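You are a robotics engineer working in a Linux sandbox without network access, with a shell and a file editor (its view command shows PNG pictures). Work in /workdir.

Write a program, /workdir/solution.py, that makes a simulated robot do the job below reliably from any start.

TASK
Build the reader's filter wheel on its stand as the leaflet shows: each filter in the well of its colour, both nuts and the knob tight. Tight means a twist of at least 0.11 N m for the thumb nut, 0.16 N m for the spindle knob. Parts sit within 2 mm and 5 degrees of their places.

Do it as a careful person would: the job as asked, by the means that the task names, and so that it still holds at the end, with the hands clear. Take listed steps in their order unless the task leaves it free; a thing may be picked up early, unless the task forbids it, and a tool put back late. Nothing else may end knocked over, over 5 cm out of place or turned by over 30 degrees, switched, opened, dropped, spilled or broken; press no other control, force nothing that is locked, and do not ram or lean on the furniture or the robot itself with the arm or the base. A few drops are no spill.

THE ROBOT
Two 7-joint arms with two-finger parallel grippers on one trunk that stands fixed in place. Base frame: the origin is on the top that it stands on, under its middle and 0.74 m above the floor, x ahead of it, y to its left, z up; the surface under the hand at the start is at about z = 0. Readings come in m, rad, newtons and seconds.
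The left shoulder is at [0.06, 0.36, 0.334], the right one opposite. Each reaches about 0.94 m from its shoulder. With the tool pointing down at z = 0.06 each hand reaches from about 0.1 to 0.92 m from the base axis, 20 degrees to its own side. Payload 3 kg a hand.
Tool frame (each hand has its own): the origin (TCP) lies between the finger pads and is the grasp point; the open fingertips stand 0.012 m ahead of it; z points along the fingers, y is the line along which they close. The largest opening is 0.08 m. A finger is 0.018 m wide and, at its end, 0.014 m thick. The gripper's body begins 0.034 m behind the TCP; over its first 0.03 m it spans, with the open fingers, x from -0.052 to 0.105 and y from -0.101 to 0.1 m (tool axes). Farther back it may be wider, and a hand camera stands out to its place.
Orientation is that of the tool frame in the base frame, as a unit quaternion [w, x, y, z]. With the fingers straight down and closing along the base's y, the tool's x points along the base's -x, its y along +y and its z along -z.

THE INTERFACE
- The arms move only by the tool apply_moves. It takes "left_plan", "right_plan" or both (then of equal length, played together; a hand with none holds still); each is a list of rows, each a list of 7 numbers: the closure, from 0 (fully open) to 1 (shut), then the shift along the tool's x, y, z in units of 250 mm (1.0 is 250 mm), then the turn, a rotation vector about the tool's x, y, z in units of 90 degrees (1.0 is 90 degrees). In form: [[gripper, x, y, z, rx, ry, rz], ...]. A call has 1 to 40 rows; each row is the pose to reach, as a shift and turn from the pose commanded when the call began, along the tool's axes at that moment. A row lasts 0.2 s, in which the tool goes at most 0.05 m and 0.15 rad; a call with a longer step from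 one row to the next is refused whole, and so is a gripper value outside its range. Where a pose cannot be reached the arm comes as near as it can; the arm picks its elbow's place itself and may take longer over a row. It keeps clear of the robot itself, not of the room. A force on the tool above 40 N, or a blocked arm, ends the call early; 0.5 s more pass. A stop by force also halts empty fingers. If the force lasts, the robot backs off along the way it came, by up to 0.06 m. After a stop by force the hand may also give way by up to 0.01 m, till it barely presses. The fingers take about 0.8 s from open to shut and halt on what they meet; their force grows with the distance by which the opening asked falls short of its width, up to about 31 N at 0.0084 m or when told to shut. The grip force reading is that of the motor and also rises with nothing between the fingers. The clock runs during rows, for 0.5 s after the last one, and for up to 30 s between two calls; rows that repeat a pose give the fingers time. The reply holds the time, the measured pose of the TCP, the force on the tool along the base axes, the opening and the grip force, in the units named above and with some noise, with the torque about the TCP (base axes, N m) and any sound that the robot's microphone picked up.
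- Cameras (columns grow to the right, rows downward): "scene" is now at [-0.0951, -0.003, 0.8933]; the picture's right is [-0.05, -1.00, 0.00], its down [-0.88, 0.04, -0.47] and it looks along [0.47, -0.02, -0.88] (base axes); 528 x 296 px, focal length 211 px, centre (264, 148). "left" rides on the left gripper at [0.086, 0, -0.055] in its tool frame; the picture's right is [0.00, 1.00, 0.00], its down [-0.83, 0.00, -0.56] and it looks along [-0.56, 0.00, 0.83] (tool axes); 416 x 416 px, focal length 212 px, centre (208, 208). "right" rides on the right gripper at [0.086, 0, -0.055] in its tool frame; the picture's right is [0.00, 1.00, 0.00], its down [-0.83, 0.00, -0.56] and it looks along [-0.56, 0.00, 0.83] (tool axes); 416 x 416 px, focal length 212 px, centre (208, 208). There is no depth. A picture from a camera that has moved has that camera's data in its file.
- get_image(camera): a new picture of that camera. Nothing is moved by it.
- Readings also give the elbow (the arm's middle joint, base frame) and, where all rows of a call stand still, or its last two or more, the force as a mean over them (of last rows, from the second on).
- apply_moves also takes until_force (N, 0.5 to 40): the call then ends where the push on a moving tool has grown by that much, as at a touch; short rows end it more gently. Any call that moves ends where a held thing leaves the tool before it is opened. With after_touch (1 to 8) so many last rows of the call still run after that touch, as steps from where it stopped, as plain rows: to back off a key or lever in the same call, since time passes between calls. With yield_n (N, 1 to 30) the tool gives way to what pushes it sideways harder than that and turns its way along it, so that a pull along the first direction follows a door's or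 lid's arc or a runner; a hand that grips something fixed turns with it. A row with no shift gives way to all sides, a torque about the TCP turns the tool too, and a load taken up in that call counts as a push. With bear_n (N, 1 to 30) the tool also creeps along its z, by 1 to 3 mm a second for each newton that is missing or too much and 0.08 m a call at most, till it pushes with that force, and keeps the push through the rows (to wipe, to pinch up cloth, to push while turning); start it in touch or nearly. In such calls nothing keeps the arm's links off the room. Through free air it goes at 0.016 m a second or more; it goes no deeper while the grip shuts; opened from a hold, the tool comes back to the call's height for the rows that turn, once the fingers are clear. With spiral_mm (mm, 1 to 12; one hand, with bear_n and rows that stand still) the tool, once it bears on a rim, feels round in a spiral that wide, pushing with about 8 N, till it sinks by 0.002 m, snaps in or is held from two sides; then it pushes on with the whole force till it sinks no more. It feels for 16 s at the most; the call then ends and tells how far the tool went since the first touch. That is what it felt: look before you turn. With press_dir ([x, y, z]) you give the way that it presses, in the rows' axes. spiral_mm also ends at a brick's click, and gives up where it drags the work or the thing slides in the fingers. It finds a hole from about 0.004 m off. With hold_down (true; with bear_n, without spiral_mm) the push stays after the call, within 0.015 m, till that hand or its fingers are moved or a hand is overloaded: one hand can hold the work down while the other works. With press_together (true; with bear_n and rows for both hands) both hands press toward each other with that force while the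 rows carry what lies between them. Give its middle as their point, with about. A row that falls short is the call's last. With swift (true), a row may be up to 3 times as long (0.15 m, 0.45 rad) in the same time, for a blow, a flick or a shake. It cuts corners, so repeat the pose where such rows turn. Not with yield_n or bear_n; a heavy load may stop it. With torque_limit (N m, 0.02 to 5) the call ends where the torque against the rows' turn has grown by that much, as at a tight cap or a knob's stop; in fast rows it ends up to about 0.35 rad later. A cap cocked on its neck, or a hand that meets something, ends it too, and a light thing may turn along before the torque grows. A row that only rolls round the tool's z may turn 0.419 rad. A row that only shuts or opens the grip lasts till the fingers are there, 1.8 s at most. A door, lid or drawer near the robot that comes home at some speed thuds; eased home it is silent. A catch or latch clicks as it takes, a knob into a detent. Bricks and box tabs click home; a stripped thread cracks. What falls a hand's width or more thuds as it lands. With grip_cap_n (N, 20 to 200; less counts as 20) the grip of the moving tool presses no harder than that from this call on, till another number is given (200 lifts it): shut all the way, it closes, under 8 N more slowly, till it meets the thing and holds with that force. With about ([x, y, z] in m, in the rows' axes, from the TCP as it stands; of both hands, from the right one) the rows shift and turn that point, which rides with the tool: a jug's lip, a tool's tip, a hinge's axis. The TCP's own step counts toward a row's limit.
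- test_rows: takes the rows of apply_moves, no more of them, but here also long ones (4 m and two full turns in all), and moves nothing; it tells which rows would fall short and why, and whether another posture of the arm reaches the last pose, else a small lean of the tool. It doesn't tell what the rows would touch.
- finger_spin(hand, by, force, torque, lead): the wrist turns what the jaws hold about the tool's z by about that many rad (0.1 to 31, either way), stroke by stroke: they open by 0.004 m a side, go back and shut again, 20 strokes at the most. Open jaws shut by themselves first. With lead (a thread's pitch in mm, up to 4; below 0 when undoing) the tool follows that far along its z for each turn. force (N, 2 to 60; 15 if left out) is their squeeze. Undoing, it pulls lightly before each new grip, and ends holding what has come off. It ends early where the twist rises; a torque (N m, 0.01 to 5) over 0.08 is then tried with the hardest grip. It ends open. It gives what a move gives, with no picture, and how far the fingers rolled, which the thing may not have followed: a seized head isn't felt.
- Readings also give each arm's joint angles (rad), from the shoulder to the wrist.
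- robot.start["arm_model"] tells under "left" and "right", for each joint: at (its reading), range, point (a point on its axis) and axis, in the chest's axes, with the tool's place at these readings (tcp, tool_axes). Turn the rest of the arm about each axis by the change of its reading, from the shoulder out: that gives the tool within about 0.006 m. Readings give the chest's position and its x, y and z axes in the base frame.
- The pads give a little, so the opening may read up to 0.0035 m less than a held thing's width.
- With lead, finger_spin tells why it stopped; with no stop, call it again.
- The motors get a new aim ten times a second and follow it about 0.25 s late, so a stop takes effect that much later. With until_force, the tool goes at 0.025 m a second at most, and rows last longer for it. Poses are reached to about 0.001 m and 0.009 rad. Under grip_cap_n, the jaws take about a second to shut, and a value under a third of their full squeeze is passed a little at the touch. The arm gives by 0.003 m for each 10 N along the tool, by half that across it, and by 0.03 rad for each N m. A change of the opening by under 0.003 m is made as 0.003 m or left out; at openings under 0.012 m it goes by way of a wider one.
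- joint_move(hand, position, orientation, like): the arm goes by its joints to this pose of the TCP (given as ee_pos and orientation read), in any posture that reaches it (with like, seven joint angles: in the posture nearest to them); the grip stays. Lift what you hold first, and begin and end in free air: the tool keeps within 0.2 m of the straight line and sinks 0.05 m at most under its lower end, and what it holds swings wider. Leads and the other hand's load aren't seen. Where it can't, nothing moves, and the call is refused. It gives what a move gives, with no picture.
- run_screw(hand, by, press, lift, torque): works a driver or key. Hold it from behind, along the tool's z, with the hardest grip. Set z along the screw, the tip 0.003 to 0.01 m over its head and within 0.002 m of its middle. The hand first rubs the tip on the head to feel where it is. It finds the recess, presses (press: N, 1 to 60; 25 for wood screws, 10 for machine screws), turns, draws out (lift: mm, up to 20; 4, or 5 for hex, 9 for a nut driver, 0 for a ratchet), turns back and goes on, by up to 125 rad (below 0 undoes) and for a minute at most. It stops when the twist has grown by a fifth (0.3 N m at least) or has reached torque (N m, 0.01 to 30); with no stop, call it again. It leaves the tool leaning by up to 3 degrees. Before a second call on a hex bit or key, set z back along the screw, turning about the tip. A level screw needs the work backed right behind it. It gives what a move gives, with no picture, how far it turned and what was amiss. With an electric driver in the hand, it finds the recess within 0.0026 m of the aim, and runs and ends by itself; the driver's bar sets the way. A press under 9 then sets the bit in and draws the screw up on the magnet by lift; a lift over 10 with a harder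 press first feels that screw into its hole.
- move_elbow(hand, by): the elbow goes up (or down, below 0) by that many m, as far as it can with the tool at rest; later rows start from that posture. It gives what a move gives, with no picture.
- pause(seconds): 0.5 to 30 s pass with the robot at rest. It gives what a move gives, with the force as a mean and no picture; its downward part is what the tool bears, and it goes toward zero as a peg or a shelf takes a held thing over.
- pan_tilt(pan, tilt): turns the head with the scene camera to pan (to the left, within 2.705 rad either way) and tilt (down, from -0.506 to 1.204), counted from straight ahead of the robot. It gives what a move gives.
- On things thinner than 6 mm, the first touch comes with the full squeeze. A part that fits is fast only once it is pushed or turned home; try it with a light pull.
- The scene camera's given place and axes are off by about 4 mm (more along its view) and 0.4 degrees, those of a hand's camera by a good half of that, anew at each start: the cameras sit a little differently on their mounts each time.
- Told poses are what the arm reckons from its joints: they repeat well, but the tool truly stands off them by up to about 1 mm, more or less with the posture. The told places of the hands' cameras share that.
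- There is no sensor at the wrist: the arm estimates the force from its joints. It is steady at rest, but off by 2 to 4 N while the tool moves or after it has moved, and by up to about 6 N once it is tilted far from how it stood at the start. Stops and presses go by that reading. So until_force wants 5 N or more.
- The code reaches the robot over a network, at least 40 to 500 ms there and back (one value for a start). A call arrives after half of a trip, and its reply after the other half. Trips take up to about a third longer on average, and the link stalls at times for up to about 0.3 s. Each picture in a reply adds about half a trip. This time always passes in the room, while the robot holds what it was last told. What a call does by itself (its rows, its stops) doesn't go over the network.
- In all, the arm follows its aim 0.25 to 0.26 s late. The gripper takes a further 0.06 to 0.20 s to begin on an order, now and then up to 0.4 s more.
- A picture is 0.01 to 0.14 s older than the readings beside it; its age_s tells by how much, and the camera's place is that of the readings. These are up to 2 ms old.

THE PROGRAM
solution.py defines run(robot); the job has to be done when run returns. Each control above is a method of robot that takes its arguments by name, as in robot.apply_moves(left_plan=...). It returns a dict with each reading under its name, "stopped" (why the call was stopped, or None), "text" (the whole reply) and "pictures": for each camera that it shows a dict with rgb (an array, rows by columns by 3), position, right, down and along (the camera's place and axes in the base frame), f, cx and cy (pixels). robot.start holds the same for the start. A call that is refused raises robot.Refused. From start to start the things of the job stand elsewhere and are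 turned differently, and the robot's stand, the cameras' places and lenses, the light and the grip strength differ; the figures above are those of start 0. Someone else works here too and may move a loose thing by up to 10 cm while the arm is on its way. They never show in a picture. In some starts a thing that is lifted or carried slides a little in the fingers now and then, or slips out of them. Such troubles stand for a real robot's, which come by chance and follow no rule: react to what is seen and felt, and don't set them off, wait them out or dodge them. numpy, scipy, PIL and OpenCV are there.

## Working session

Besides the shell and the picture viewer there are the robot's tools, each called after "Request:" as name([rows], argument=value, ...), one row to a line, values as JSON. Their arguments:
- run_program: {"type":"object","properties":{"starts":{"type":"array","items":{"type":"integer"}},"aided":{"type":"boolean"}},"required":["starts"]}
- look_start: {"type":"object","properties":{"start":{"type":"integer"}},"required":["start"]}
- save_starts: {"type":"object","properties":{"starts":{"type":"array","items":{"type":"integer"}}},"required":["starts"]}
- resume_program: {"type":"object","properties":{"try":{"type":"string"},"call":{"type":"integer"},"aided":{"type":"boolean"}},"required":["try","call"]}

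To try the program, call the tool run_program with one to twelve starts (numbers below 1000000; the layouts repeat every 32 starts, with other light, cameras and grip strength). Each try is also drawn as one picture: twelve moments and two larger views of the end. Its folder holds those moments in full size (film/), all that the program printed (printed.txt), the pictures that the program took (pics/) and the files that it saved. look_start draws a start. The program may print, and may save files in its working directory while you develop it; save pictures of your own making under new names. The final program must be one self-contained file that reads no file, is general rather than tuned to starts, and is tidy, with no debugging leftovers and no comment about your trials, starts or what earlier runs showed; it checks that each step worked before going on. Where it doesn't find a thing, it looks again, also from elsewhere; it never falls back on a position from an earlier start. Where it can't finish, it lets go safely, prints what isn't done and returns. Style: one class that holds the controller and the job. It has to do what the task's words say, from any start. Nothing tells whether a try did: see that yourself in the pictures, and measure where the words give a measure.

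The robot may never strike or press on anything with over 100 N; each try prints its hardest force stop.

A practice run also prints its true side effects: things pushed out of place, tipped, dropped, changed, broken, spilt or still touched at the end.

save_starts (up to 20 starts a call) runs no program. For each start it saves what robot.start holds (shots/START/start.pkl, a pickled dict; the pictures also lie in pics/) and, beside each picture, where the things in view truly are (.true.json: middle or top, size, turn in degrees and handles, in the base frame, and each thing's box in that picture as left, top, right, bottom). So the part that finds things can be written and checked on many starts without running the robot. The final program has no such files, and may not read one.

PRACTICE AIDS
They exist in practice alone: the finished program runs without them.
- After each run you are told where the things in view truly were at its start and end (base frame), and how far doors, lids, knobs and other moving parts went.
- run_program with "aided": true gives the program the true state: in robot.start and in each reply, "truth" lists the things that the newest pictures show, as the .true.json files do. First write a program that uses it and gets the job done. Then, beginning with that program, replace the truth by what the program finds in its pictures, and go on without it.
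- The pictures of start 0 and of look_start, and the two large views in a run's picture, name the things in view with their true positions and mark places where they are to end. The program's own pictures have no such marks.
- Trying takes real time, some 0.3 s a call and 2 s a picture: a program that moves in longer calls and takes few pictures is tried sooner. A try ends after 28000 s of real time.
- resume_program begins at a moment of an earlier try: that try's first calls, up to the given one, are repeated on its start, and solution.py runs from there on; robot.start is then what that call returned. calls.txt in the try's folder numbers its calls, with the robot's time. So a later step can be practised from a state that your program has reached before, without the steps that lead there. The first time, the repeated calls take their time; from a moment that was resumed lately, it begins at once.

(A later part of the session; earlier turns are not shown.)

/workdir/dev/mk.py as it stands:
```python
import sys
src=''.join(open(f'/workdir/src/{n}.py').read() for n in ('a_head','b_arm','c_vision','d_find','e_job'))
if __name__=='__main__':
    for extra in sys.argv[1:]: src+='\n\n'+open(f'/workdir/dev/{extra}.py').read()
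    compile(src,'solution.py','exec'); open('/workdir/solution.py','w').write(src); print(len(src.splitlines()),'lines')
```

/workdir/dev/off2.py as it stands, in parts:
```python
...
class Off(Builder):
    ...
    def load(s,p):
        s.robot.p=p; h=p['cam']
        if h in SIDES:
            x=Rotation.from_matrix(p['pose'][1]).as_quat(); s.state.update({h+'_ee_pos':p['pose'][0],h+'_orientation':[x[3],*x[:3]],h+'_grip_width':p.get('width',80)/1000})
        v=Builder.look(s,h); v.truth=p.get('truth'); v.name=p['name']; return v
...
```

```bash
cd /workdir; cat src/e_job*
```

```text
    # ---------------------------------------------------------------- handling

    def grips(self, step, tip):
        """For each hand the grips, in the frame of a part's place, that get it to its seat or nearer to upright."""
        part, seat = PARTS[step.kind], self.assembly() @ step.seat
        if tip != UPRIGHT:
            sides = YAWS if tip == INVERTED else (0,)
            return dict.fromkeys(SIDES, [tipping_grip(part, tip, side, LEANS[k]) for side in sides for k in (0, -1)])
        tools = [pointing_down(0, 0, part.grip, yaw) for yaw in YAWS]
        period = 2 * np.pi / part.ways
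        grips = {}
        for hand in SIDES:
            ways = self.rank(hand, [seat @ tool for tool in tools], opening_at(seat, part.width), dearest=AWKWARD + 5)
            yaws = np.array([yaw_of(inv(seat) @ way.tool) for way in ways])
            grips[hand] = [tool for tool in tools if (abs(wrap(yaws - yaw_of(tool), period)) < 0.01).any()]
        return grips

    def other_grips(self, thing):
        """Sets of grips that only serve to fetch a part, each with the part's width between the jaws and their opening.

        A hand that cannot come nearer takes the part farther out on its fingertips, or sweeps it in with one of them.
        """
        part, holds = PARTS[thing.kind], [(YAWS, PARTS[thing.kind].width)]
        low = part.grip + 1 if thing.kind in DISCS else 17.5
        if thing.tip == SIDEWAYS:
            holds, low = [(YAWS[::12], part.width), (YAWS[6::12], part.top)], max(low, part.radius)
        for offset, play in ((3, None), (7, None), (10, None), (3, 5), (6, 80), (10, 80)):
            for sides, width in holds:
                opening = min(width + play, 80) if play else opening_at(thing.pose, width)
                aside = 38 - width / 2 if opening == 80 else 0
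                tools = [pointing_down(0, 0, low if thing.tip else part.grip, side) for side in sides]
                tools += [slanting(side, offset, low, lean) @ frame(y=y)
                          for side in sides for lean in LEANS if abs(lean) > offset / 20 for y in {aside, -aside}]
                yield tools, width, opening

    def reach_for(self, step, thing):
        """Bring a hand over a part. Returns the grip, the part's width in it, and whether it gets the part on."""
        width = PARTS[step.kind].width
        tiers = [(self.grips(step, thing.tip), width, opening_at(thing.pose, width))]
        tiers += [(dict.fromkeys(SIDES, tools), *sizes) for tools, *sizes in self.other_grips(thing)]
        for tier, (grips, width, opening) in enumerate(tiers):
            choices = {hand: [thing.pose @ tool for tool in tools] for hand, tools in grips.items()}
            tool = self.go_over(choices, opening, dearest=99 if tier or thing.tip else AWKWARD)
            if tool is not None:
                self.opening[self.hand] = opening
                return tool, width, tier == 0
        raise Setback("no hand gets at it")

    def look_again(self, step, thing, stage):
        """A fresh sighting of the upright part that the hand is coming down to, where the camera has a view of it."""
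        view = self.look(self.hand)
        if self.camera(view)[2, 3] < thing.pose[2, 3] + 50 or self.is_hidden(view, thing.pose, TRUNK):
            return thing
        kinds = [step.kind] if stage == 2 else DISCS if step.kind in DISCS else SMALL
        seen = self.sight([view], [(kind, UPRIGHT) for kind in kinds], thing.pose, turn_known=stage > 0)
        if seen.score < (0.2 if stage else 0.35) or gap(seen.pose, thing.pose) > (3 if stage == 2 else 7):
            self.scan(view)
            raise Setback("it is not where it was")
        seen.tint = max(seen.tint, thing.tint, key=abs)
        if not may_be(step, seen):
            self.note(seen)
            raise Setback("from nearby it is another part")
        if stage == 0:
            self.scan(view)
            self.forget(seen)
        return seen

    def close_in(self, step, thing, tool):
        """Go down to a part in stages, in case it has been moved. Returns the last sighting."""
        for stage in range(3):
            if stage == 1:
                if clearance(placed_balls(tool[None], hand_balls(self.opening[self.hand])), self.obstacles()) < 0.5:
                    self.note(thing)
                    raise Setback("something is in the way")
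                self.move(drawn_back(tool, tool[2, 3] + 24))
            elif stage == 2:
                self.feel(tool, stride=5)
            if thing.tip == UPRIGHT:
                before, thing = thing, self.look_again(step, thing, stage)
                tool = frame(*thing.pose[:2, 3] - before.pose[:2, 3]) @ tool
        if abs(self.pose(self.hand)[2, 3] - tool[2, 3]) > 2:
            self.note(thing)
            raise Setback("the fingers met something")
        return thing

    def pick(self, step, thing):
        """Take a step's part and lift it."""
        part = PARTS[step.kind]
        tool, width, suited = self.reach_for(step, thing)
        thing = self.close_in(step, thing, tool)
        grasp, tip, opening = inv(self.pose(self.hand)) @ thing.pose, thing.tip, self.opening[self.hand]
        grasp[1, 3] = 0
        self.grip(0)
        if abs(self.width(self.hand) - width + 1) > 2.5:
            self.grip(opening)
            self.fallen.add((step.kind, step.colour))
            raise Setback("the fingers did not get it")
        seats = [self.assembly() @ other.seat for other in STEPS if other.kind == step.kind]
        if part.pitch and tip == UPRIGHT and any(gap(thing.pose, seat) < 3 for seat in seats):
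            self.unscrew(part)
        if tip != UPRIGHT and suited:
            tip -= 1
            grasp = inv(tipping_grip(part, tip, np.pi, LEANS[0 if grasp[0, 2] > 0 else -1]))
        self.doubts = []
        self.held = SimpleNamespace(step=step, kind=step.kind, tip=tip, tint=thing.tint, width=width, grasp=grasp)
        if not is_level(thing.pose):
            self.move(frame(z=55) @ self.pose(self.hand))
            raise Setback("it lay askew and has to be laid flat first")
        self.rise()

    def carry_over(self, places):
        """Bring the held part over one of some poses. Returns that pose, or None."""
        tools = [place @ inv(self.held.grasp) for place in places]
        tool = self.go_over({self.hand: tools}, opening_at(places[0], self.held.width))
        return None if tool is None else tool @ self.held.grasp

    def release(self):
        """Let go of the held part and go up. Returns a sighting of where it was left."""
        held, self.held = self.held, None
        pose = self.pose(self.hand) @ held.grasp
        self.grip(opening_at(pose, held.width))
        self.rise()
        pose = frame(*pose[:3, 3], yaw_of(pose))
        return SimpleNamespace(kind=held.kind, tip=held.tip, pose=pose, tint=held.tint, trust=1)

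    def set_down(self):
        """Put the held part on a free spot of the bench from which it is easily got on."""
        part, tip = PARTS[self.held.kind], self.held.tip
        grips = self.grips(self.held.step, tip)

        def is_handy(place):
            return any(self.rank(hand, [place @ tool for tool in tools], part.width + 14, dearest=EASY + 8 * bool(tip))
                       for hand, tools in grips.items())

        spots = np.array([(x, y, 10, part.radius) for x in range(180, 540, 30) for y in range(-480, 481, 30)])
        free = clearance(spots[:, None], self.obstacles())
        cost = norm(spots[:, :2] - self.pose(self.hand)[:2, 3], axis=1) + 10 * np.maximum(35 - free, 0)
        for x, y, *_ in spots[free > 8][cost[free > 8].argsort()]:
            places = [frame(x, y, 0, yaw) for yaw in YAWS[::2]]
            places = list(filter(is_handy, places)) if tip == SIDEWAYS else places * is_handy(places[0])
            spot = self.carry_over(places) if places else None
            if spot is not None:
                tool = spot @ inv(self.held.grasp)
                self.move(drawn_back(tool, tool[2, 3] + 20))
                self.feel(tool)
                thing = self.release()
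                thing.pose[2, 3] = 0
                self.note(thing)
                return
        raise Failure("there is no free spot to put the part down")

    # ---------------------------------------------------------------- assembling

    def assembly(self):
        return self.stands[self.hand] @ frame(yaw=self.wheel_play)

    def measure_assembly(self, view, screens):
        """The assembly's pose as this picture shows it, past some cylinders that hide it."""
        pose = self.assembly()
        shape = self.fitted(frame()) if self.done else SHAPES["stand"]
        shape = shape._replace(solids=shape.solids + SPINDLE * bool(self.done), screens=moved(screens, inv(pose)))
        return self.fit([view], shape, pose, (0.3, 0.3, 0, 0, 0, 0.01 if self.done else 0.001))

    def measure_grasp(self, view):
        """The held part's pose in the tool's frame as the picture shows it; it must not have slid far.

        Only of a disc does one picture tell the height and the tilt as well.
        """
        shape, expected = SHAPES[self.held.kind], view.tool @ self.held.grasp
        drops, leeway = (6, (2, 2, 1, 0.02, 0.02, 0.03)) if self.held.kind in DISCS else (1, (2, 2, 0, 0, 0, 0))
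        finds = [self.search([view], shape, frame(z=-drop) @ expected, 2, 0.5, blur=0.7) for drop in range(drops)]
        pose = self.fit([view], shape, max(finds, key=lambda find: find[1])[0], leeway, reach=2.5)
        slide = difference(expected, pose)
        if self.match(view, shape, pose)[0] < 0.25 or norm(slide[:2]) > 4 or norm(slide[3:5]) > 0.03:
            raise Setback("it has slid in the fingers")
        return inv(view.tool) @ pose

    def insert(self, tool):
        """Lower the held part until the tool is at its pose, feeling for the way in where it catches."""
        wiggle = np.outer(np.sin(np.arange(1, 25) * np.pi / 6) * np.linspace(0.02, 0.06, 24), (0, 0, 0, 0, 0, 1))
        self.feel(frame(z=-0.5) @ tool)
        for changes, options in 2 * [(np.zeros((3, 6)), {"spiral_mm": 3}), (wiggle, {})]:
            if self.pose(self.hand)[2, 3] < tool[2, 3] + 1.2:
                return
            self.play(changes, bear_n=8, **options)
            here = self.pose(self.hand)
            self.feel(frame(z=tool[2, 3] - here[2, 3] - 0.5) @ here)
        if self.pose(self.hand)[2, 3] > tool[2, 3] + 1.2:
            raise Setback("it does not go in")

    def screw_home(self, part):
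        """Run the held part down its thread with long strokes of the wrist, then tighten it."""
        hand, sign = self.hand, SIGNS[self.hand][6]
        first, last = (LOWEST[6] + 0.35, HIGHEST[6] - 0.35)[::int(sign)]

        def roll(angle):
            count = int(abs(angle) / 0.4) + 1
            return np.outer(np.arange(1, count + 1) / count, (0, 0, 0, 0, 0, angle))

        rest, bottom = (THREAD_TURNS - 0.3) * 2 * np.pi, self.pose(hand)[2, 3] - THREAD_TURNS * part.pitch
        while True:
            angle = min(rest, max(sign * (last - self.joints(hand)[6]), 0.1))
            rest -= angle
            lead = (0, 0, part.pitch * angle / (2 * np.pi), 0, 0, 0)
            if self.play(np.vstack([lead, roll(angle) + lead]), torque_limit=0.4) or rest < 0.1:
                break
            # A hand that stands off the thread's axis feels a push toward it.
            push = (self.state[f"{hand}_force"] @ self.pose(hand)[:3, :3])[:2]
            back = np.vstack([np.zeros(6), roll(-min(rest + 2.5, abs(self.joints(hand)[6] - first)))])
            back[:, :2] = 0.18 * push.clip(-12, 12) * (norm(push) > 4)
            self.play(np.vstack([np.zeros(6), back, back[-1]]), [part.width + 8] * (len(back) + 1) + [0])
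        return self.tighten(part, bottom)

    def tighten(self, part, bottom):
        """Turn on until a fresh grip meets the twist at once. Past the bottom, where fingers slip, ask for less."""
        slips = 0
        for _ in range(9):
            past = self.pose(self.hand)[2, 3] < bottom - 0.5
            reply = self.call("finger_spin", hand=self.hand, by=8, force=30, lead=0.01 if past else part.pitch,
                              torque=part.torque * (1.13 if slips > 1 else 1.3))
            if "rose to the torque" not in reply["text"]:
                slips += past
            elif float(reply["fingers rolled"]) < 0.3:
                return True
        return False

    def unscrew(self, part):
        """Take a part that has gone on badly off its thread again."""
        for _ in range(3):
            self.call("finger_spin", hand=self.hand, by=-20, force=30, lead=-part.pitch)
            if self.width(self.hand) < part.width + 2:
                return
        raise Failure("it does not come off its thread again")

    def check_seat(self, step, thing):
        """Look whether the part that was let go sits in its place; if not, it counts as loose again."""
        view = self.look(self.hand)
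        shape = SHAPES[step.kind]
        if step.kind == "wheel":
            assembly = frame(z=-28) @ self.fit([view], shape, self.assembly() @ step.seat, (0.3, 0.3, 0, 0, 0, 0.03))
        else:
            assembly = self.measure_assembly(view, moved(shape.solids, thing.pose))
        seat = assembly @ step.seat
        shape = shape._replace(screens=self.fitted(inv(step.seat)).solids)
        heights = np.arange(-2, 20, 0.5)
        scores = self.match(view, shape, seat, np.outer(heights, (0, 0, 1)))
        if scores.max() < 0.3:
            self.scan(view)
            self.fallen.add((step.kind, step.colour))
            raise Setback("it is not in its place")
        if heights[scores.argmax()] > 1.5:
            thing.pose = frame(z=heights[scores.argmax()]) @ seat
            self.note(thing)
            raise Setback("it sits too high")
        self.wheel_play = difference(self.stands[self.hand], assembly)[5]

    def check_filters(self):
        """Whether all filters still sit in their wells. One that has been knocked out has to be done again."""
        views = self.look_round("wheel", self.assembly() @ self.done[0].seat)
        assemblies = [self.measure_assembly(view, []) for view in views]
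        count, self.shaken = len(self.done), False
        for step in self.done[1:]:
            shape = SHAPES["filter"]._replace(screens=self.fitted(inv(step.seat)).solids)
            if views and all(self.match(view, shape, at @ step.seat)[0] < 0.4 for view, at in zip(views, assemblies)):
                print(f"The {step.name} has been knocked out of its seat.")
                self.done.remove(step)
                self.fallen.add((step.kind, step.colour))
        return len(self.done) == count

    def mount(self, step):
        """Put the held part in its seat."""
        part = PARTS[step.kind]
        if self.held.tip != UPRIGHT or self.held.grasp[2, 2] > -0.997:
            raise Setback("it has to be taken again with an upright hand")
        start = frame(z=part.pitch * THREAD_TURNS) @ step.seat
        seat = self.carry_over([self.assembly() @ start @ frame(yaw=yaw) for yaw in YAWS[::len(YAWS) // part.ways]])
        if seat is None:
            raise Setback("the hand does not get it to its seat")
        above = frame(z=part.entry + 6 - start[2, 3])
        self.move(above @ seat @ inv(self.held.grasp))
        view = self.look(self.hand)
        self.held.grasp = self.measure_grasp(view)
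        screens = moved(SHAPES[step.kind].solids, view.tool @ self.held.grasp)
        tool = self.measure_assembly(view, screens) @ inv(self.assembly()) @ seat @ inv(self.held.grasp)
        self.move(frame(z=-3) @ above @ tool)
        self.insert(tool)
        fast = not part.pitch or self.screw_home(part)
        thing = self.release()
        self.check_seat(step, thing)
        if not fast:
            self.note(thing)
            raise Setback("it does not get tight")

    # ---------------------------------------------------------------- the job

    def empty_hand(self):
        self.rise()
        if self.held:
            self.set_down()

    def persist(self, name, action):
        """Do something, beginning again with an empty hand after each setback."""
        for self.attempt in range(ATTEMPTS):
            try:
                self.empty_hand()
                return action()
            except (Setback, self.robot.Refused) as setback:
                print(f"{name}: {setback}; trying again.")
        raise Failure(f"{name} failed {ATTEMPTS} times")

    def prepare(self):
        """Get both arms out of the way, and look at the bench."""
        for self.hand in SIDES:
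            self.rise(370)
        for self.hand in sorted(SIDES, key=lambda hand: SIDES[hand] * self.pose(hand)[1, 3]):
            self.park()
        self.survey(pan=0.25 * (0, 1, -1)[self.attempt % 3])

    def assemble(self, step):
        """Do a step. The plate has to wait if it would cover a filter that is no longer in its seat."""
        thing = self.find(step)
        on_bench = is_level(thing.pose) and thing.pose[2, 3] < 10
        if step.kind == "plate" and on_bench and self.shaken and not self.check_filters():
            self.note(thing)
            return
        self.pick(step, thing)
        self.mount(step)
        self.done.append(step)

    def pending(self):
        return [step for step in STEPS if step not in self.done]

    def build(self):
        try:
            self.persist("survey", self.prepare)
            while self.pending():
                step = self.pending()[0]
                self.persist(step.name, lambda: self.assemble(step))
            print("The filter wheel is built.")
        except Failure as failure:
            print(f"Stopped: {failure}. Not done: {', '.join(step.name for step in self.pending())}.")
        try:
            self.persist("parking", self.park)
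        except Failure as failure:
            print(f"The {self.hand} hand is not parked: {failure}.")


def run(robot):
    Builder(robot).build()
```

View /workdir/runs/027_start24/film.png

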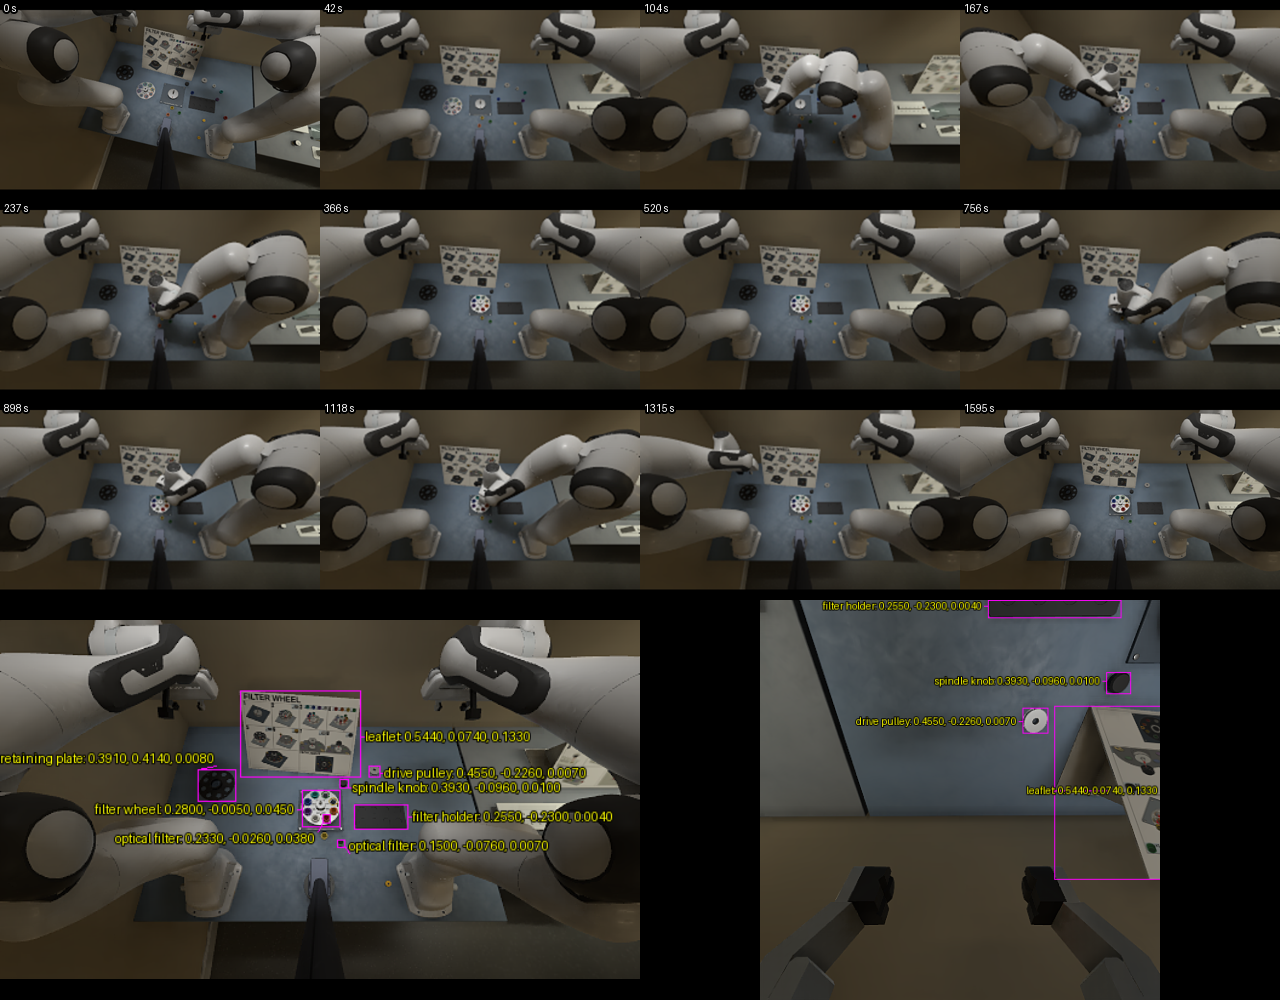

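```bash
cd /workdir; ls runs/027_start24/pics | wc -l; ls runs/027_start24/pics | head -20; grep -n "get_image" runs/027_start24/calls.txt | wc -l; head -30 runs/027_start24/calls.txt | cut -c1-200; cat dev/sh.py; cat dev/off2.py
```

```text
402
000_left.json
000_left.png
000_right.json
000_right.png
000_scene.json
000_scene.png
007_scene.json
007_scene.png
010_right.json
010_right.png
012_right.json
012_right.png
015_right.json
015_right.png
017_right.json
017_right.png
020_right.json
020_right.png
022_right.json
022_right.png
198
1 1.1 s apply_moves
2 2.4 s apply_moves
3 5.2 s joint_move
4 6.4 s joint_move
5 7.8 s pan_tilt
6 8.1 s get_image
7 13.3 s joint_move
8 13.6 s get_image
9 16.3 s joint_move
10 16.5 s get_image
11 18.8 s joint_move
12 19.1 s get_image
13 21.6 s joint_move
14 21.9 s get_image
15 24.8 s joint_move
16 25.1 s get_image
17 27.3 s joint_move
18 27.6 s get_image
19 30.5 s joint_move
20 30.7 s get_image
21 36.1 s joint_move
22 36.4 s get_image
23 39.0 s joint_move
24 39.2 s get_image
25 41.9 s joint_move
26 45.3 s joint_move
27 45.6 s get_image
28 48.0 s joint_move
29 48.3 s get_image
30 50.8 s joint_move
exec(open('dev/off2.py').read())
# sh.py run n0 n1 [gain]
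r,a,b=sys.argv[1],int(sys.argv[2]),int(sys.argv[3]); g=float(sys.argv[4]) if len(sys.argv)>4 else 1.5
P=[p for p in shots(r) if a<=p['n']<=b][:12]; ims=[]
for p in P:
    im=np.clip(cv2.imdecode(p['rgb'],-1)[...,::-1]*g,0,255).astype(np.uint8); im=cv2.resize(im,(500,500))
    cv2.putText(im,f"{p['n']} {p['name']} {p['tag']}",(5,490),0,.6,(0,255,255)); ims.append(im)
while len(ims)%3: ims.append(ims[0]*0)
cv2.imwrite('v/sh.png',np.vstack([np.hstack(ims[i:i+3]) for i in range(0,len(ims),3)]))
for p in P: print(p['n'],[(t['name'][-6:],(np.array(t['centre'])*1000).round().tolist()) for t in p['truth'] or [] if (len(sys.argv)>5 and sys.argv[5] in t['name'])])
import sys,pickle,glob,time; sys.path.insert(0,'/workdir'); sys.path.insert(0,'/workdir/dev')
import mk; exec(mk.src)
from tl import sheet
import tl
np.set_printoptions(precision=2,suppress=True,linewidth=170)
def pics(r): return pickle.load(open(f'runs/{r}/pics.pkl','rb'))
def overlay(s,v,items,sc=3,crop=True,gain=1.5,mask=False):
    im=np.clip(v.rgb*gain,0,255)
    if mask: im[v.free==0]+=(40,0,0)
    im=cv2.resize(np.clip(im,0,255).astype(np.uint8),None,fx=sc,fy=sc,interpolation=cv2.INTER_CUBIC); U=[]
    for shape,pose in items:
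        uv=(s.edges_at(v,shape,pose)[1]+0.5)*sc-0.5; U.append(uv)
        for u in uv:
            if abs(u).max()<9999: cv2.circle(im,(int(round(u[0])),int(round(u[1]))),1,(0,255,0),-1)
    if crop:
        U=np.vstack(U); a=np.maximum(U.min(0)-25,0).astype(int); b=(U.max(0)+25).astype(int); im=im[a[1]:b[1],a[0]:b[0]]
    return im[::-1,::-1] if v.camera!='scene' else im
def alltruth(P):
    out={}
    for p in P:
        for t in p['truth'] or []: out[(t['name'],round(t['centre'][0],2),round(t['centre'][1],2))]=t
    return list(out.values())
STARTS=(1,2,3,4,5,6,7,8,9,11,13,14)
KIND={'filter wheel':'wheel','retaining plate':'plate','optical filter':'filter','thumb nut':'nut','drive pulley':'pulley','spindle knob':'knob'}
class Fake:
    """Kinematic stand-in for the robot."""
    class Refused(Exception): pass
    def __init__(s): s.start={}; s.log=[]; [s.set(h,Builder.nearest_posture(h,PARKED[h]),s.start) for h in SIDES]
    def set(s,h,q,d,w=80):
        T=forward(h,q)[0][0]; x=Rotation.from_matrix(T[:3,:3]).as_quat()
        d.update({h+'_joint angles':list(q),h+'_ee_pos':T[:3,3]/1000,h+'_orientation':[x[3],*x[:3]],h+'_grip_width':w/1000,'stopped':None,'text':''}); return d
    def joint_move(s,hand,position,orientation,like): s.log.append((hand,np.array(position)*1000,np.array(like))); return s.set(hand,np.array(like),{})
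    def test_rows(s,**k): return {'text':'ok'}
    def pan_tilt(s,**k): return {}
    def get_image(s,camera): return {'pictures':{camera:s.p}}
class Off(Builder):
    def __init__(s,P=None): super().__init__(Fake()); s.P=P
    def load(s,p):
        s.robot.p=p; h=p['cam']
        if h in SIDES:
            x=Rotation.from_matrix(p['pose'][1]).as_quat(); s.state.update({h+'_ee_pos':p['pose'][0],h+'_orientation':[x[3],*x[:3]],h+'_grip_width':p.get('width',80)/1000})
        v=Builder.look(s,h); v.truth=p.get('truth'); v.name=p['name']; return v
    def look(s,c): return s.load(s.P[0])
    def look_from(s,hands,x,y,z,yaw):
        k=[i for i,p in enumerate(s.P) if p['cam']==hands[0] and p['name']==('survey' if z==220 else 'stand')]
        if not k: return None
        return s.load(s.P.pop(k[0]))
def shots(r):
    f=open(f'runs/{r}/shots.pkl','rb'); out=[]
    while True:
        try: out.append(pickle.load(f))
        except Exception: return out
def replay(p):
    s=Off(); s.__dict__.update(pickle.loads(p['memory'])); s.state.update(p['state']); s.done=STEPS[:p['done']]
    s.robot.p=dict(p,rgb=cv2.imdecode(p['rgb'],-1)); v=Builder.look(s,p['cam']); v.truth=p['truth']; v.name=p['name']; return s,v
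def box(x0,x1,y0,y1,z0,z1):
    L=[]
    for z in (z0,z1): L+=[(x0,y0,z,x1,y0,z),(x1,y0,z,x1,y1,z),(x1,y1,z,x0,y1,z),(x0,y1,z,x0,y0,z)]
    return L+[(x,y,z0,x,y,z1) for x in (x0,x1) for y in (y0,y1)]
```

```bash
cd /workdir; cat src/b_arm*
```

```text
class Builder:
    """The controller and the job."""

    def __init__(self, robot):
        self.robot = robot
        self.state = dict(robot.start)
        self.opening = {hand: 80 for hand in SIDES}
        self.hand = "right"     # the hand at work; the other one is parked
        self.held = None        # the part in it, with its pose in the tool's frame
        self.mounts = {camera: np.eye(4) for camera in ("scene", *SIDES)}
        self.balance = {}       # each hand camera's colour gains
        self.stands = {}        # the stand's pose as each hand sees it
        self.wheel_play = 0.0   # how far the wheel is turned against the stand
        self.room = [block(frame(700), 300, 700, 0, 280)]   # until the leaflet is found, all that it may fill
        self.floors = []        # low, flat things on which a part may lie
        self.loose = []         # the parts seen lying about
        self.fallen = set()     # the kinds and colours of the parts that may have fallen over
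        self.doubts = []        # the places where such a part was looked for, each with the doubt that it is there
        self.searches = Counter()   # how often each of them has been searched for in vain
        self.shaken = False     # whether a part has fallen since the filters were last looked at
        self.done = []
        self.attempt = 0        # the more often a step has been begun, the more the choice of ways varies
        self.dice = np.random.default_rng(0)

    # ---------------------------------------------------------------- moves

    def call(self, control, **arguments):
        reply = getattr(self.robot, control)(**arguments)
        self.state.update(reply)
        return reply

    def pose(self, hand):
        w, *xyz = self.state[f"{hand}_orientation"]
        return frame(*np.multiply(self.state[f"{hand}_ee_pos"], 1000), axes=Rotation.from_quat([*xyz, w]).as_matrix())

    def joints(self, hand):
        return np.array(self.state[f"{hand}_joint angles"])

    def width(self, hand):
        return 1000 * self.state[f"{hand}_grip_width"]

    def plan_of(self, changes, openings=None):
        """The rows for shifts and turns of the tool, as the robot takes them."""
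        openings = np.full(len(changes), self.opening[self.hand]) if openings is None else np.array(openings)
        rows = np.c_[1 - openings / 80, changes[:, :3] / 250, changes[:, 3:] / (np.pi / 2)]
        return {f"{self.hand}_plan": rows.tolist()}

    def play(self, changes, openings=None, **options):
        """Run rows, and tell why they were stopped, if they were."""
        return self.call("apply_moves", **self.plan_of(changes, openings), **options)["stopped"]

    def move(self, goal):
        """Go in a straight line through free air, easing in at the end."""
        whole = difference(self.pose(self.hand), goal)
        count = int(max(norm(whole[:3]) / 30, norm(whole[3:]) / 0.09)) + 1
        stopped = self.play(np.outer(np.sin(np.arange(1, count + 1) / count * np.pi / 2), whole))
        self.check_hold()
        if stopped:
            raise Setback(stopped)

    def feel(self, goal, stride=2.5):
        """Go slowly in a straight line, as far as the goal or the first touch."""
        whole = difference(self.pose(self.hand), goal)
        count = min(int(max(norm(whole[:3]) / stride, norm(whole[3:]) / 0.05)) + 1, 40)
        self.play(np.outer(np.arange(1, count + 1) / count, whole), until_force=15)
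        self.check_hold()

    def rise(self, height=TRAVEL_HEIGHT):
        tool = self.pose(self.hand)
        if tool[2, 3] < height - 10:
            self.move(drawn_back(tool, height))

    def grip(self, opening):
        self.opening[self.hand] = opening
        self.play(np.zeros((2, 6)))

    def check_hold(self):
        if self.held and self.width(self.hand) < self.held.width - 5:
            self.fallen.add((self.held.kind, self.held.step.colour))
            self.held, self.shaken = None, True
            self.opening[self.hand] = 40
            raise Setback("it slipped out of the fingers")

    # ---------------------------------------------------------------- planning

    def fitted(self, pose):
        """The shape of all that sits on the stand so far, set down at a pose."""
        return Shape(*[[item for step in self.done for item in moved(SHAPES[step.kind][k], pose @ step.seat)]
                       for k in (0, 1)])

    def fixtures(self):
        """The obstacles that stay where they are."""
        blocks = TRUNK + self.room + self.floors
        for stand in list(self.stands.values())[:1]:
            blocks += posts(moved(SHAPES["stand"].solids, stand) + self.fitted(stand).solids)
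        return blocks

    def obstacles(self):
        return self.fixtures() + [post for thing in self.loose for post in bulk(thing)]

    @staticmethod
    def arm_blocks(hand, joints):
        tools, balls = forward(hand, joints)
        return posts([(x, y, r, z - r, z + r) for x, y, z, r in balls[0]]) + [block(tools[0], 0, 0, -250, 12, 108)]

    @staticmethod
    def nearest_posture(hand, tool, like=None):
        """The joint angles for a pose that are nearest to the given ones, or that leave the arm untwisted."""
        joints = inverse(hand, tool)
        cost = twist(joints) if like is None else norm(joints - like, axis=1)
        cost = np.where(slack(joints) > 0.12, cost, np.inf)
        return joints[cost.argmin()] if np.isfinite(cost.min()) else None

    def rank(self, hand, tools, opening, height=TRAVEL_HEIGHT, dearest=99):
        """The ways for a hand to reach one of some tool poses from above, each with its posture at the height."""
        if not tools:
            return []
        lines = np.array([[drawn_back(tool, z) for z in np.linspace(tool[2, 3], height, 5)] for tool in tools])
        balls = placed_balls(lines.reshape(-1, 4, 4), hand_balls(opening)).reshape(len(tools), -1, 4)
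        parked = self.arm_blocks(OTHER[hand], self.nearest_posture(OTHER[hand], PARKED[OTHER[hand]]))
        guard = clearance(placed_balls(lines.reshape(-1, 4, 4), GUARD_BALLS).reshape(len(tools), -1, 4), GUARDS)
        room = np.minimum(clearance(balls, self.obstacles() + parked), guard + 4)
        room *= (balls[..., 2] - balls[..., 3]).min(1) > 1
        ways = []
        for line, free in zip(lines[room > 0.7], room[room > 0.7]):
            joints = np.stack([inverse(hand, line[0]), inverse(hand, line[-1])], 1)
            margin = slack(joints).min(1)
            fine = margin > 0.12
            if not fine.any():
                continue
            joints = joints[fine]
            links = forward(hand, joints.reshape(-1, 7))[1][:, 2:].reshape(len(joints), -1, 4)
            elbow_room = np.minimum(clearance(links, TRUNK + self.room + parked), links[..., 2].min(1) - 80)
            lean = np.hypot(*line[0][:2, 2])
            cost = (twist(joints).max(1) + 20 * np.maximum(0.2 - margin[fine], 0)
                    + 0.06 * np.maximum(50 - elbow_room, 0) + 100 * (elbow_room < 8)
                    + 0.15 * abs(joints[:, 1] - self.joints(hand)).max(1) + 0.5 * (hand != self.hand)
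                    + 0.1 * max(20 - free, 0) + 15 / min(free, 20) + 3 * (lean > 0.05) + 5 * lean)
            ways += [Way(cost[k], hand, line[0], joints[k, 1]) for k in cost.argsort()[:9:4] if cost[k] < dearest]
        return ways

    def go_over(self, choices, opening, height=TRAVEL_HEIGHT, dearest=99):
        """Bring a hand over the best of the tool poses listed for each. Returns that pose, or None."""
        ways = [way for hand, tools in choices.items() for way in self.rank(hand, tools, opening, height, dearest)]
        ways.sort(key=lambda way: way.cost + self.dice.uniform(0, self.attempt))
        for _, hand, tool, joints in ways[:3] + ways[3:63:6]:
            if hand != self.hand:
                self.park()
                self.hand = hand
            if self.travel(joints):
                way_down = np.outer(np.linspace(0.2, 1, 5), difference(self.pose(hand), tool @ frame(z=4)))
                if tool[2, 3] == height or "fall short" not in self.call("test_rows", **self.plan_of(way_down))["text"]:
                    return tool
        return None

    def sweep(self, joints):
        """For some postures of the arm at work: the tool's places, and how far it and its load are from all else."""
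        hand = self.hand
        tools, links = forward(hand, joints)
        balls = hand_balls(self.width(hand))
        if self.held:
            rim = np.vstack([circle(PARTS[self.held.kind].radius * k - 8, 8, 16) for k in (1, 0.6)])
            balls = np.vstack([balls, np.c_[carry(self.held.grasp, rim), np.full(len(rim), 8)]])
        balls = np.hstack([links[:, 2:], placed_balls(tools, balls)])
        free = clearance(balls, self.fixtures() + self.arm_blocks(OTHER[hand], self.joints(OTHER[hand])))
        return tools[:, :3, 3], np.minimum(free, (balls[..., 2] - balls[..., 3]).min(1) - 35)

    def is_clear(self, start, end):
        """Whether the robot may take the direct way from one posture to the other, and touches nothing on it."""
        places, free = self.sweep(np.linspace(start, end, 8 + int(10 * abs(end - start).max())))
        stray = norm(places[:, None] - np.linspace(places[0], places[-1], 20), axis=2).min(1)
        ends = min(free[0], free[-1])
        return (free.min() > min(20, ends - 0.2 * abs(ends) - 1) and stray.max() < 180
                and places[:, 2].min() > min(places[0, 2], places[-1, 2]) - 35)

    def route(self, goal):
        """The postures through which the arm gets to the goal; empty if no way is found."""
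        hand, start = self.hand, self.joints(self.hand)
        if self.is_clear(start, goal):
            return [goal]
        stops = []
        for joints in (start, goal):
            tool = forward(hand, joints)[0][0]
            for shift in ((0, 0, 110), (90, 0, 0), (90, 0, 110), (0, 90 * SIDES[hand], 60), (-60, 0, 200)):
                stops.append(self.nearest_posture(hand, frame(*shift) @ tool, joints))
        stops = np.vstack([*(joints for joints in stops if joints is not None),
                           np.linspace(start, goal, 150) + self.dice.normal(0, 0.3, (150, 7))])
        places, free = self.sweep(stops)
        nodes = np.vstack([start, goal, stops[(slack(stops) > 0.12) & (free > 25) & (places[:, 2] < 450)][:45]])
        costs = abs(nodes[:, None] - nodes).max(2) + 1
        known = set()
        while True:
            onward = dijkstra(costs, indices=1, return_predecessors=True)[1]
            if onward[0] < 0 or len(known) > 200:
                return []
            path = [0]
            while path[-1] != 1:
                path.append(onward[path[-1]])
            for a, b in zip(path, path[1:]):
                if (a, b) not in known:
                    known.add((a, b))
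                    if not self.is_clear(nodes[a], nodes[b]):
                        costs[a, b] = costs[b, a] = np.inf
                        break
            else:
                return list(nodes[path[1:]])

    def travel(self, goal):
        """Go by the joints to a posture. Tells whether there was a way."""
        route = self.route(goal)
        for joints in route:
            tool = forward(self.hand, joints)[0][0]
            *xyz, w = Rotation.from_matrix(tool[:3, :3]).as_quat().tolist()
            try:
                reply = self.call("joint_move", hand=self.hand, position=(tool[:3, 3] / 1000).tolist(),
                                  orientation=[w, *xyz], like=joints.tolist())
            except self.robot.Refused:
                return False
            self.check_hold()
            if reply["stopped"]:
                raise Setback(reply["stopped"])
        return bool(route)

    def park(self):
        self.rise()
        goal = self.nearest_posture(self.hand, PARKED[self.hand])
        if abs(goal - self.joints(self.hand)).max() > 0.1 and not any(self.travel(goal) for _ in range(5)):
            raise Setback(f"the {self.hand} arm finds no way to its resting place")
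```

```bash
cd /workdir; cat runs/027_start24/pics/010_right.json; echo; python3 - <<'E'
import json,glob,re
calls=[l.split() for l in open('runs/027_start24/calls.txt')]
for f in sorted(glob.glob('runs/027_start24/pics/*.json')):
    j=json.load(open(f)); n=f.split('/')[-1][:-5]
    p=j.get('position') or j.get('pos')
    print(n,[round(x*1000) for x in p],end=' | ')
E
```

```text
{"position": [0.2251, 0.0613, 0.2144], "right": [0.7167, 0.6973, 0.0017], "down": [0.5754, -0.5928, 0.5635], "along": [0.394, -0.4028, -0.8262], "f": 212.5, "cx": 208.0, "cy": 208.0, "age_s": 0.049}
000_left [411, 374, 389] | 000_right [497, -98, 355] | 000_scene [-106, 12, 886] | 007_scene [-98, 0, 891] | 010_right [225, 61, 214] | 012_right [250, -58, 195] | 015_right [243, -108, 254] | 017_right [284, -68, 194] | 020_right [362, 38, 214] | 022_right [346, -30, 274] | 025_right [506, -400, 274] | 028_right [314, -381, 275] | 030_right [294, -20, 274] | 034_left [226, -62, 214] | 037_left [231, -40, 194] | 039_left [244, 107, 254] | 042_left [354, -7, 194] | 044_left [363, -39, 214] | 047_left [506, 359, 274] | 050_left [335, 360, 274] | 055_right [310, 132, 184] | 058_right [310, 130, 109] | 060_right [309, 130, 84] | 068_right [322, -79, 178] | 075_right [323, -78, 182] | 078_right [310, -405, 185] | 081_right [310, -404, 98] | 083_right [310, -405, 74] | 090_right [295, -63, 119] | 096_right [294, -64, 184] | 100_left [243, -148, 184] | 103_left [245, -149, 98] | 105_left [245, -149, 74] | 112_left [269, 120, 120] | 117_left [270, 121, 183] | 121_left [256, -232, 166] | 123_left [265, -250, 78] | 125_left [268, -254, 54] | 137_left [383, -128, 184] | 140_left [382, -127, 98] | 142_left [381, -127, 73] | 149_left [315, 108, 119] | 154_left [315, 108, 184] | 159_right [361, -366, 185] | 161_right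 [360, -365, 98] | 163_right [361, -364, 74] | 170_right [241, -69, 120] | 175_right [241, -68, 184] | 179_right [336, -443, 231] | 181_right [216, -410, 142] | 183_right [184, -401, 119] | 197_right [389, -364, 185] | 199_right [390, -363, 98] | 201_right [389, -364, 74] | 207_right [196, -102, 119] | 213_right [197, -103, 184] | 217_right [223, 63, 167] | 219_right [208, 52, 77] | 221_right [204, 51, 53] | 234_right [265, 150, 185] | 237_right [264, 151, 97] | 239_right [266, 150, 74] | 245_right [290, -133, 118] | 251_right [291, -133, 184] | 254_right [258, -40, 184] | 256_right [257, -40, 99] | 258_right [256, -40, 74] | 261_right [256, -40, 274] | 263_right [92, 4, 275] | 267_left [223, 85, 274] | 270_right [222, -85, 274] | 272_right [345, -29, 274] | 276_left [223, -115, 274] | 279_left [224, -287, 273] | 281_left [295, -21, 274] | 285_right [222, 285, 274] | 288_right [222, 115, 274] | 292_left [423, 84, 274] | 296_right [422, -85, 274] | 298_right [422, -115, 274] | 300_right [422, -286, 275] | 304_left [424, 285, 274] | 307_right [422, 114, 274] | 310_right [314, -380, 274] | 313_left [506, 359, 274] | 316_left [335, 359, 275] | 319_right [505, -400, 274] | 321_right [423, -364, 275] | 323_right [423, -535, 274] | 327_left [424, 535, 274] | 329_left [423, 364, 274] | 331_left [423, 364, 274] | 333_left [417, 535, 274] | 336_left [423, 535, 274] | 338_left [423, 364, 274] | 340_left [506, 359, 274] | 343_left [335, 360, 273] | 345_left [423, 285, 275] | 348_right [422, 115, 274] | 351_right [222, 285, 274] | 355_right [222, 114, 275] | 358_left [424, 85, 274] | 362_left [231, -8, 132] | 368_right [305, -134, 131] | 375_left [382, -90, 132] | 380_left [306, 36, 132] | 385_right [422, -85, 275] | 390_right [214, -28, 131] | 395_right [248, -146, 131] | 400_right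 [365, -111, 132] | 405_right [331, 6, 132] | 410_right [246, -14, 132] | 416_right [279, -130, 132] | 422_left [408, -56, 131] | 427_left [363, 19, 131] | 432_left [133, 11, 131] | 438_right [248, -104, 132] | 444_right [292, -28, 132] | 450_left [167, 46, 131] | 453_left [295, -20, 274] | 455_left [223, 84, 275] | 458_right [222, -85, 274] | 464_left [220, -14, 132] | 470_right [295, -140, 132] | 475_right [369, -96, 130] | 481_left [296, 30, 131] | 484_left [347, -31, 274] | 487_left [424, -115, 274] | 490_right [422, -285, 275] | 495_left [232, -27, 132] | 500_left [348, -143, 131] | 507_right [382, -108, 131] | 512_right [265, 8, 132] | 522_right [242, 4, 274] | 524_right [361, -120, 274] | 527_right [345, -30, 274] | 529_right [294, -20, 274] | 533_right [238, 0, 132] | 538_right [313, -127, 132] | 543_right [388, -82, 132] | 549_left [314, 43, 131] | 553_left [223, 85, 274] | 556_right [222, -86, 274] | 559_left [423, 85, 274] | 563_right [422, -85, 274] | 567_left [223, -115, 274] | 571_left [223, -287, 274] | 573_left [423, -115, 274] | 576_right [423, -286, 274] | 580_right [230, -19, 132] | 585_right [304, -146, 131] | 590_right [380, -100, 132] | 596_right [346, 14, 132] | 599_right [222, 286, 274] | 602_right [222, 115, 274] | 605_left [423, 285, 274] | 607_left [423, 113, 274] | 610_right [315, -380, 275] | 612_right [505, -400, 275] | 615_right [422, -364, 274] | 617_right [422, -535, 274] | 620_left [506, 359, 274] | 625_right [149, 42, 131] | 630_right [234, -42, 132] | 635_right [309, 1, 132] | 641_right [235, 129, 132] | 645_left [336, 359, 275] | 647_left [423, 535, 274] | 649_left [423, 364, 274] | 651_left [423, 364, 274] | 653_left [418, 534, 274] | 655_left [424, 535, 274] | 657_left [423, 364, 275] | 660_left [507, 359, 275] | 662_left [335, 359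, 274] | 664_left [424, 285, 274] | 667_right [422, 114, 274] | 670_right [222, 286, 274] | 673_right [222, 115, 274] | 676_left [423, 85, 274] | 681_right [422, -86, 274] | 683_right [294, -20, 274] | 688_left [227, -8, 131] | 694_right [301, -135, 131] | 699_right [376, -91, 131] | 705_left [301, 35, 130] | 708_left [223, 85, 274] | 710_left [223, -86, 274] | 713_left [346, -31, 274] | 715_left [424, -115, 274] | 719_right [422, -286, 275] | 722_left [223, -115, 274] | 725_left [223, -287, 275] | 729_left [224, -26, 130] | 735_right [339, -142, 132] | 741_right [373, -26, 132] | 746_right [339, 9, 131] | 749_right [314, -380, 274] | 751_right [505, -400, 275] | 753_right [422, -364, 274] | 755_right [422, -536, 274] | 
```

```bash
cd /workdir; cat > dev/pp.py <<'E'
import sys,glob,cv2,numpy as np
r=sys.argv[1]; ns=[int(x) for x in sys.argv[2].split(',')]; g=float(sys.argv[3]) if len(sys.argv)>3 else 1.5
ims=[]
for n in ns:
    f=glob.glob(f'runs/{r}/pics/{n:03d}_*.png')[0]
    im=cv2.resize(np.clip(cv2.imread(f)*g,0,255).astype(np.uint8),(520,520),interpolation=cv2.INTER_CUBIC); cv2.putText(im,f.split('/')[-1],(5,510),0,.6,(0,255,255)); ims.append(im)
while len(ims)%3: ims.append(ims[0]*0)
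cv2.imwrite('v/pp.png',np.vstack([np.hstack(ims[i:i+3]) for i in range(0,len(ims),3)]))
E
python3 dev/pp.py 027_start24 22,217,234,239,251,254,256,258,261
```

```text
(no output)
```

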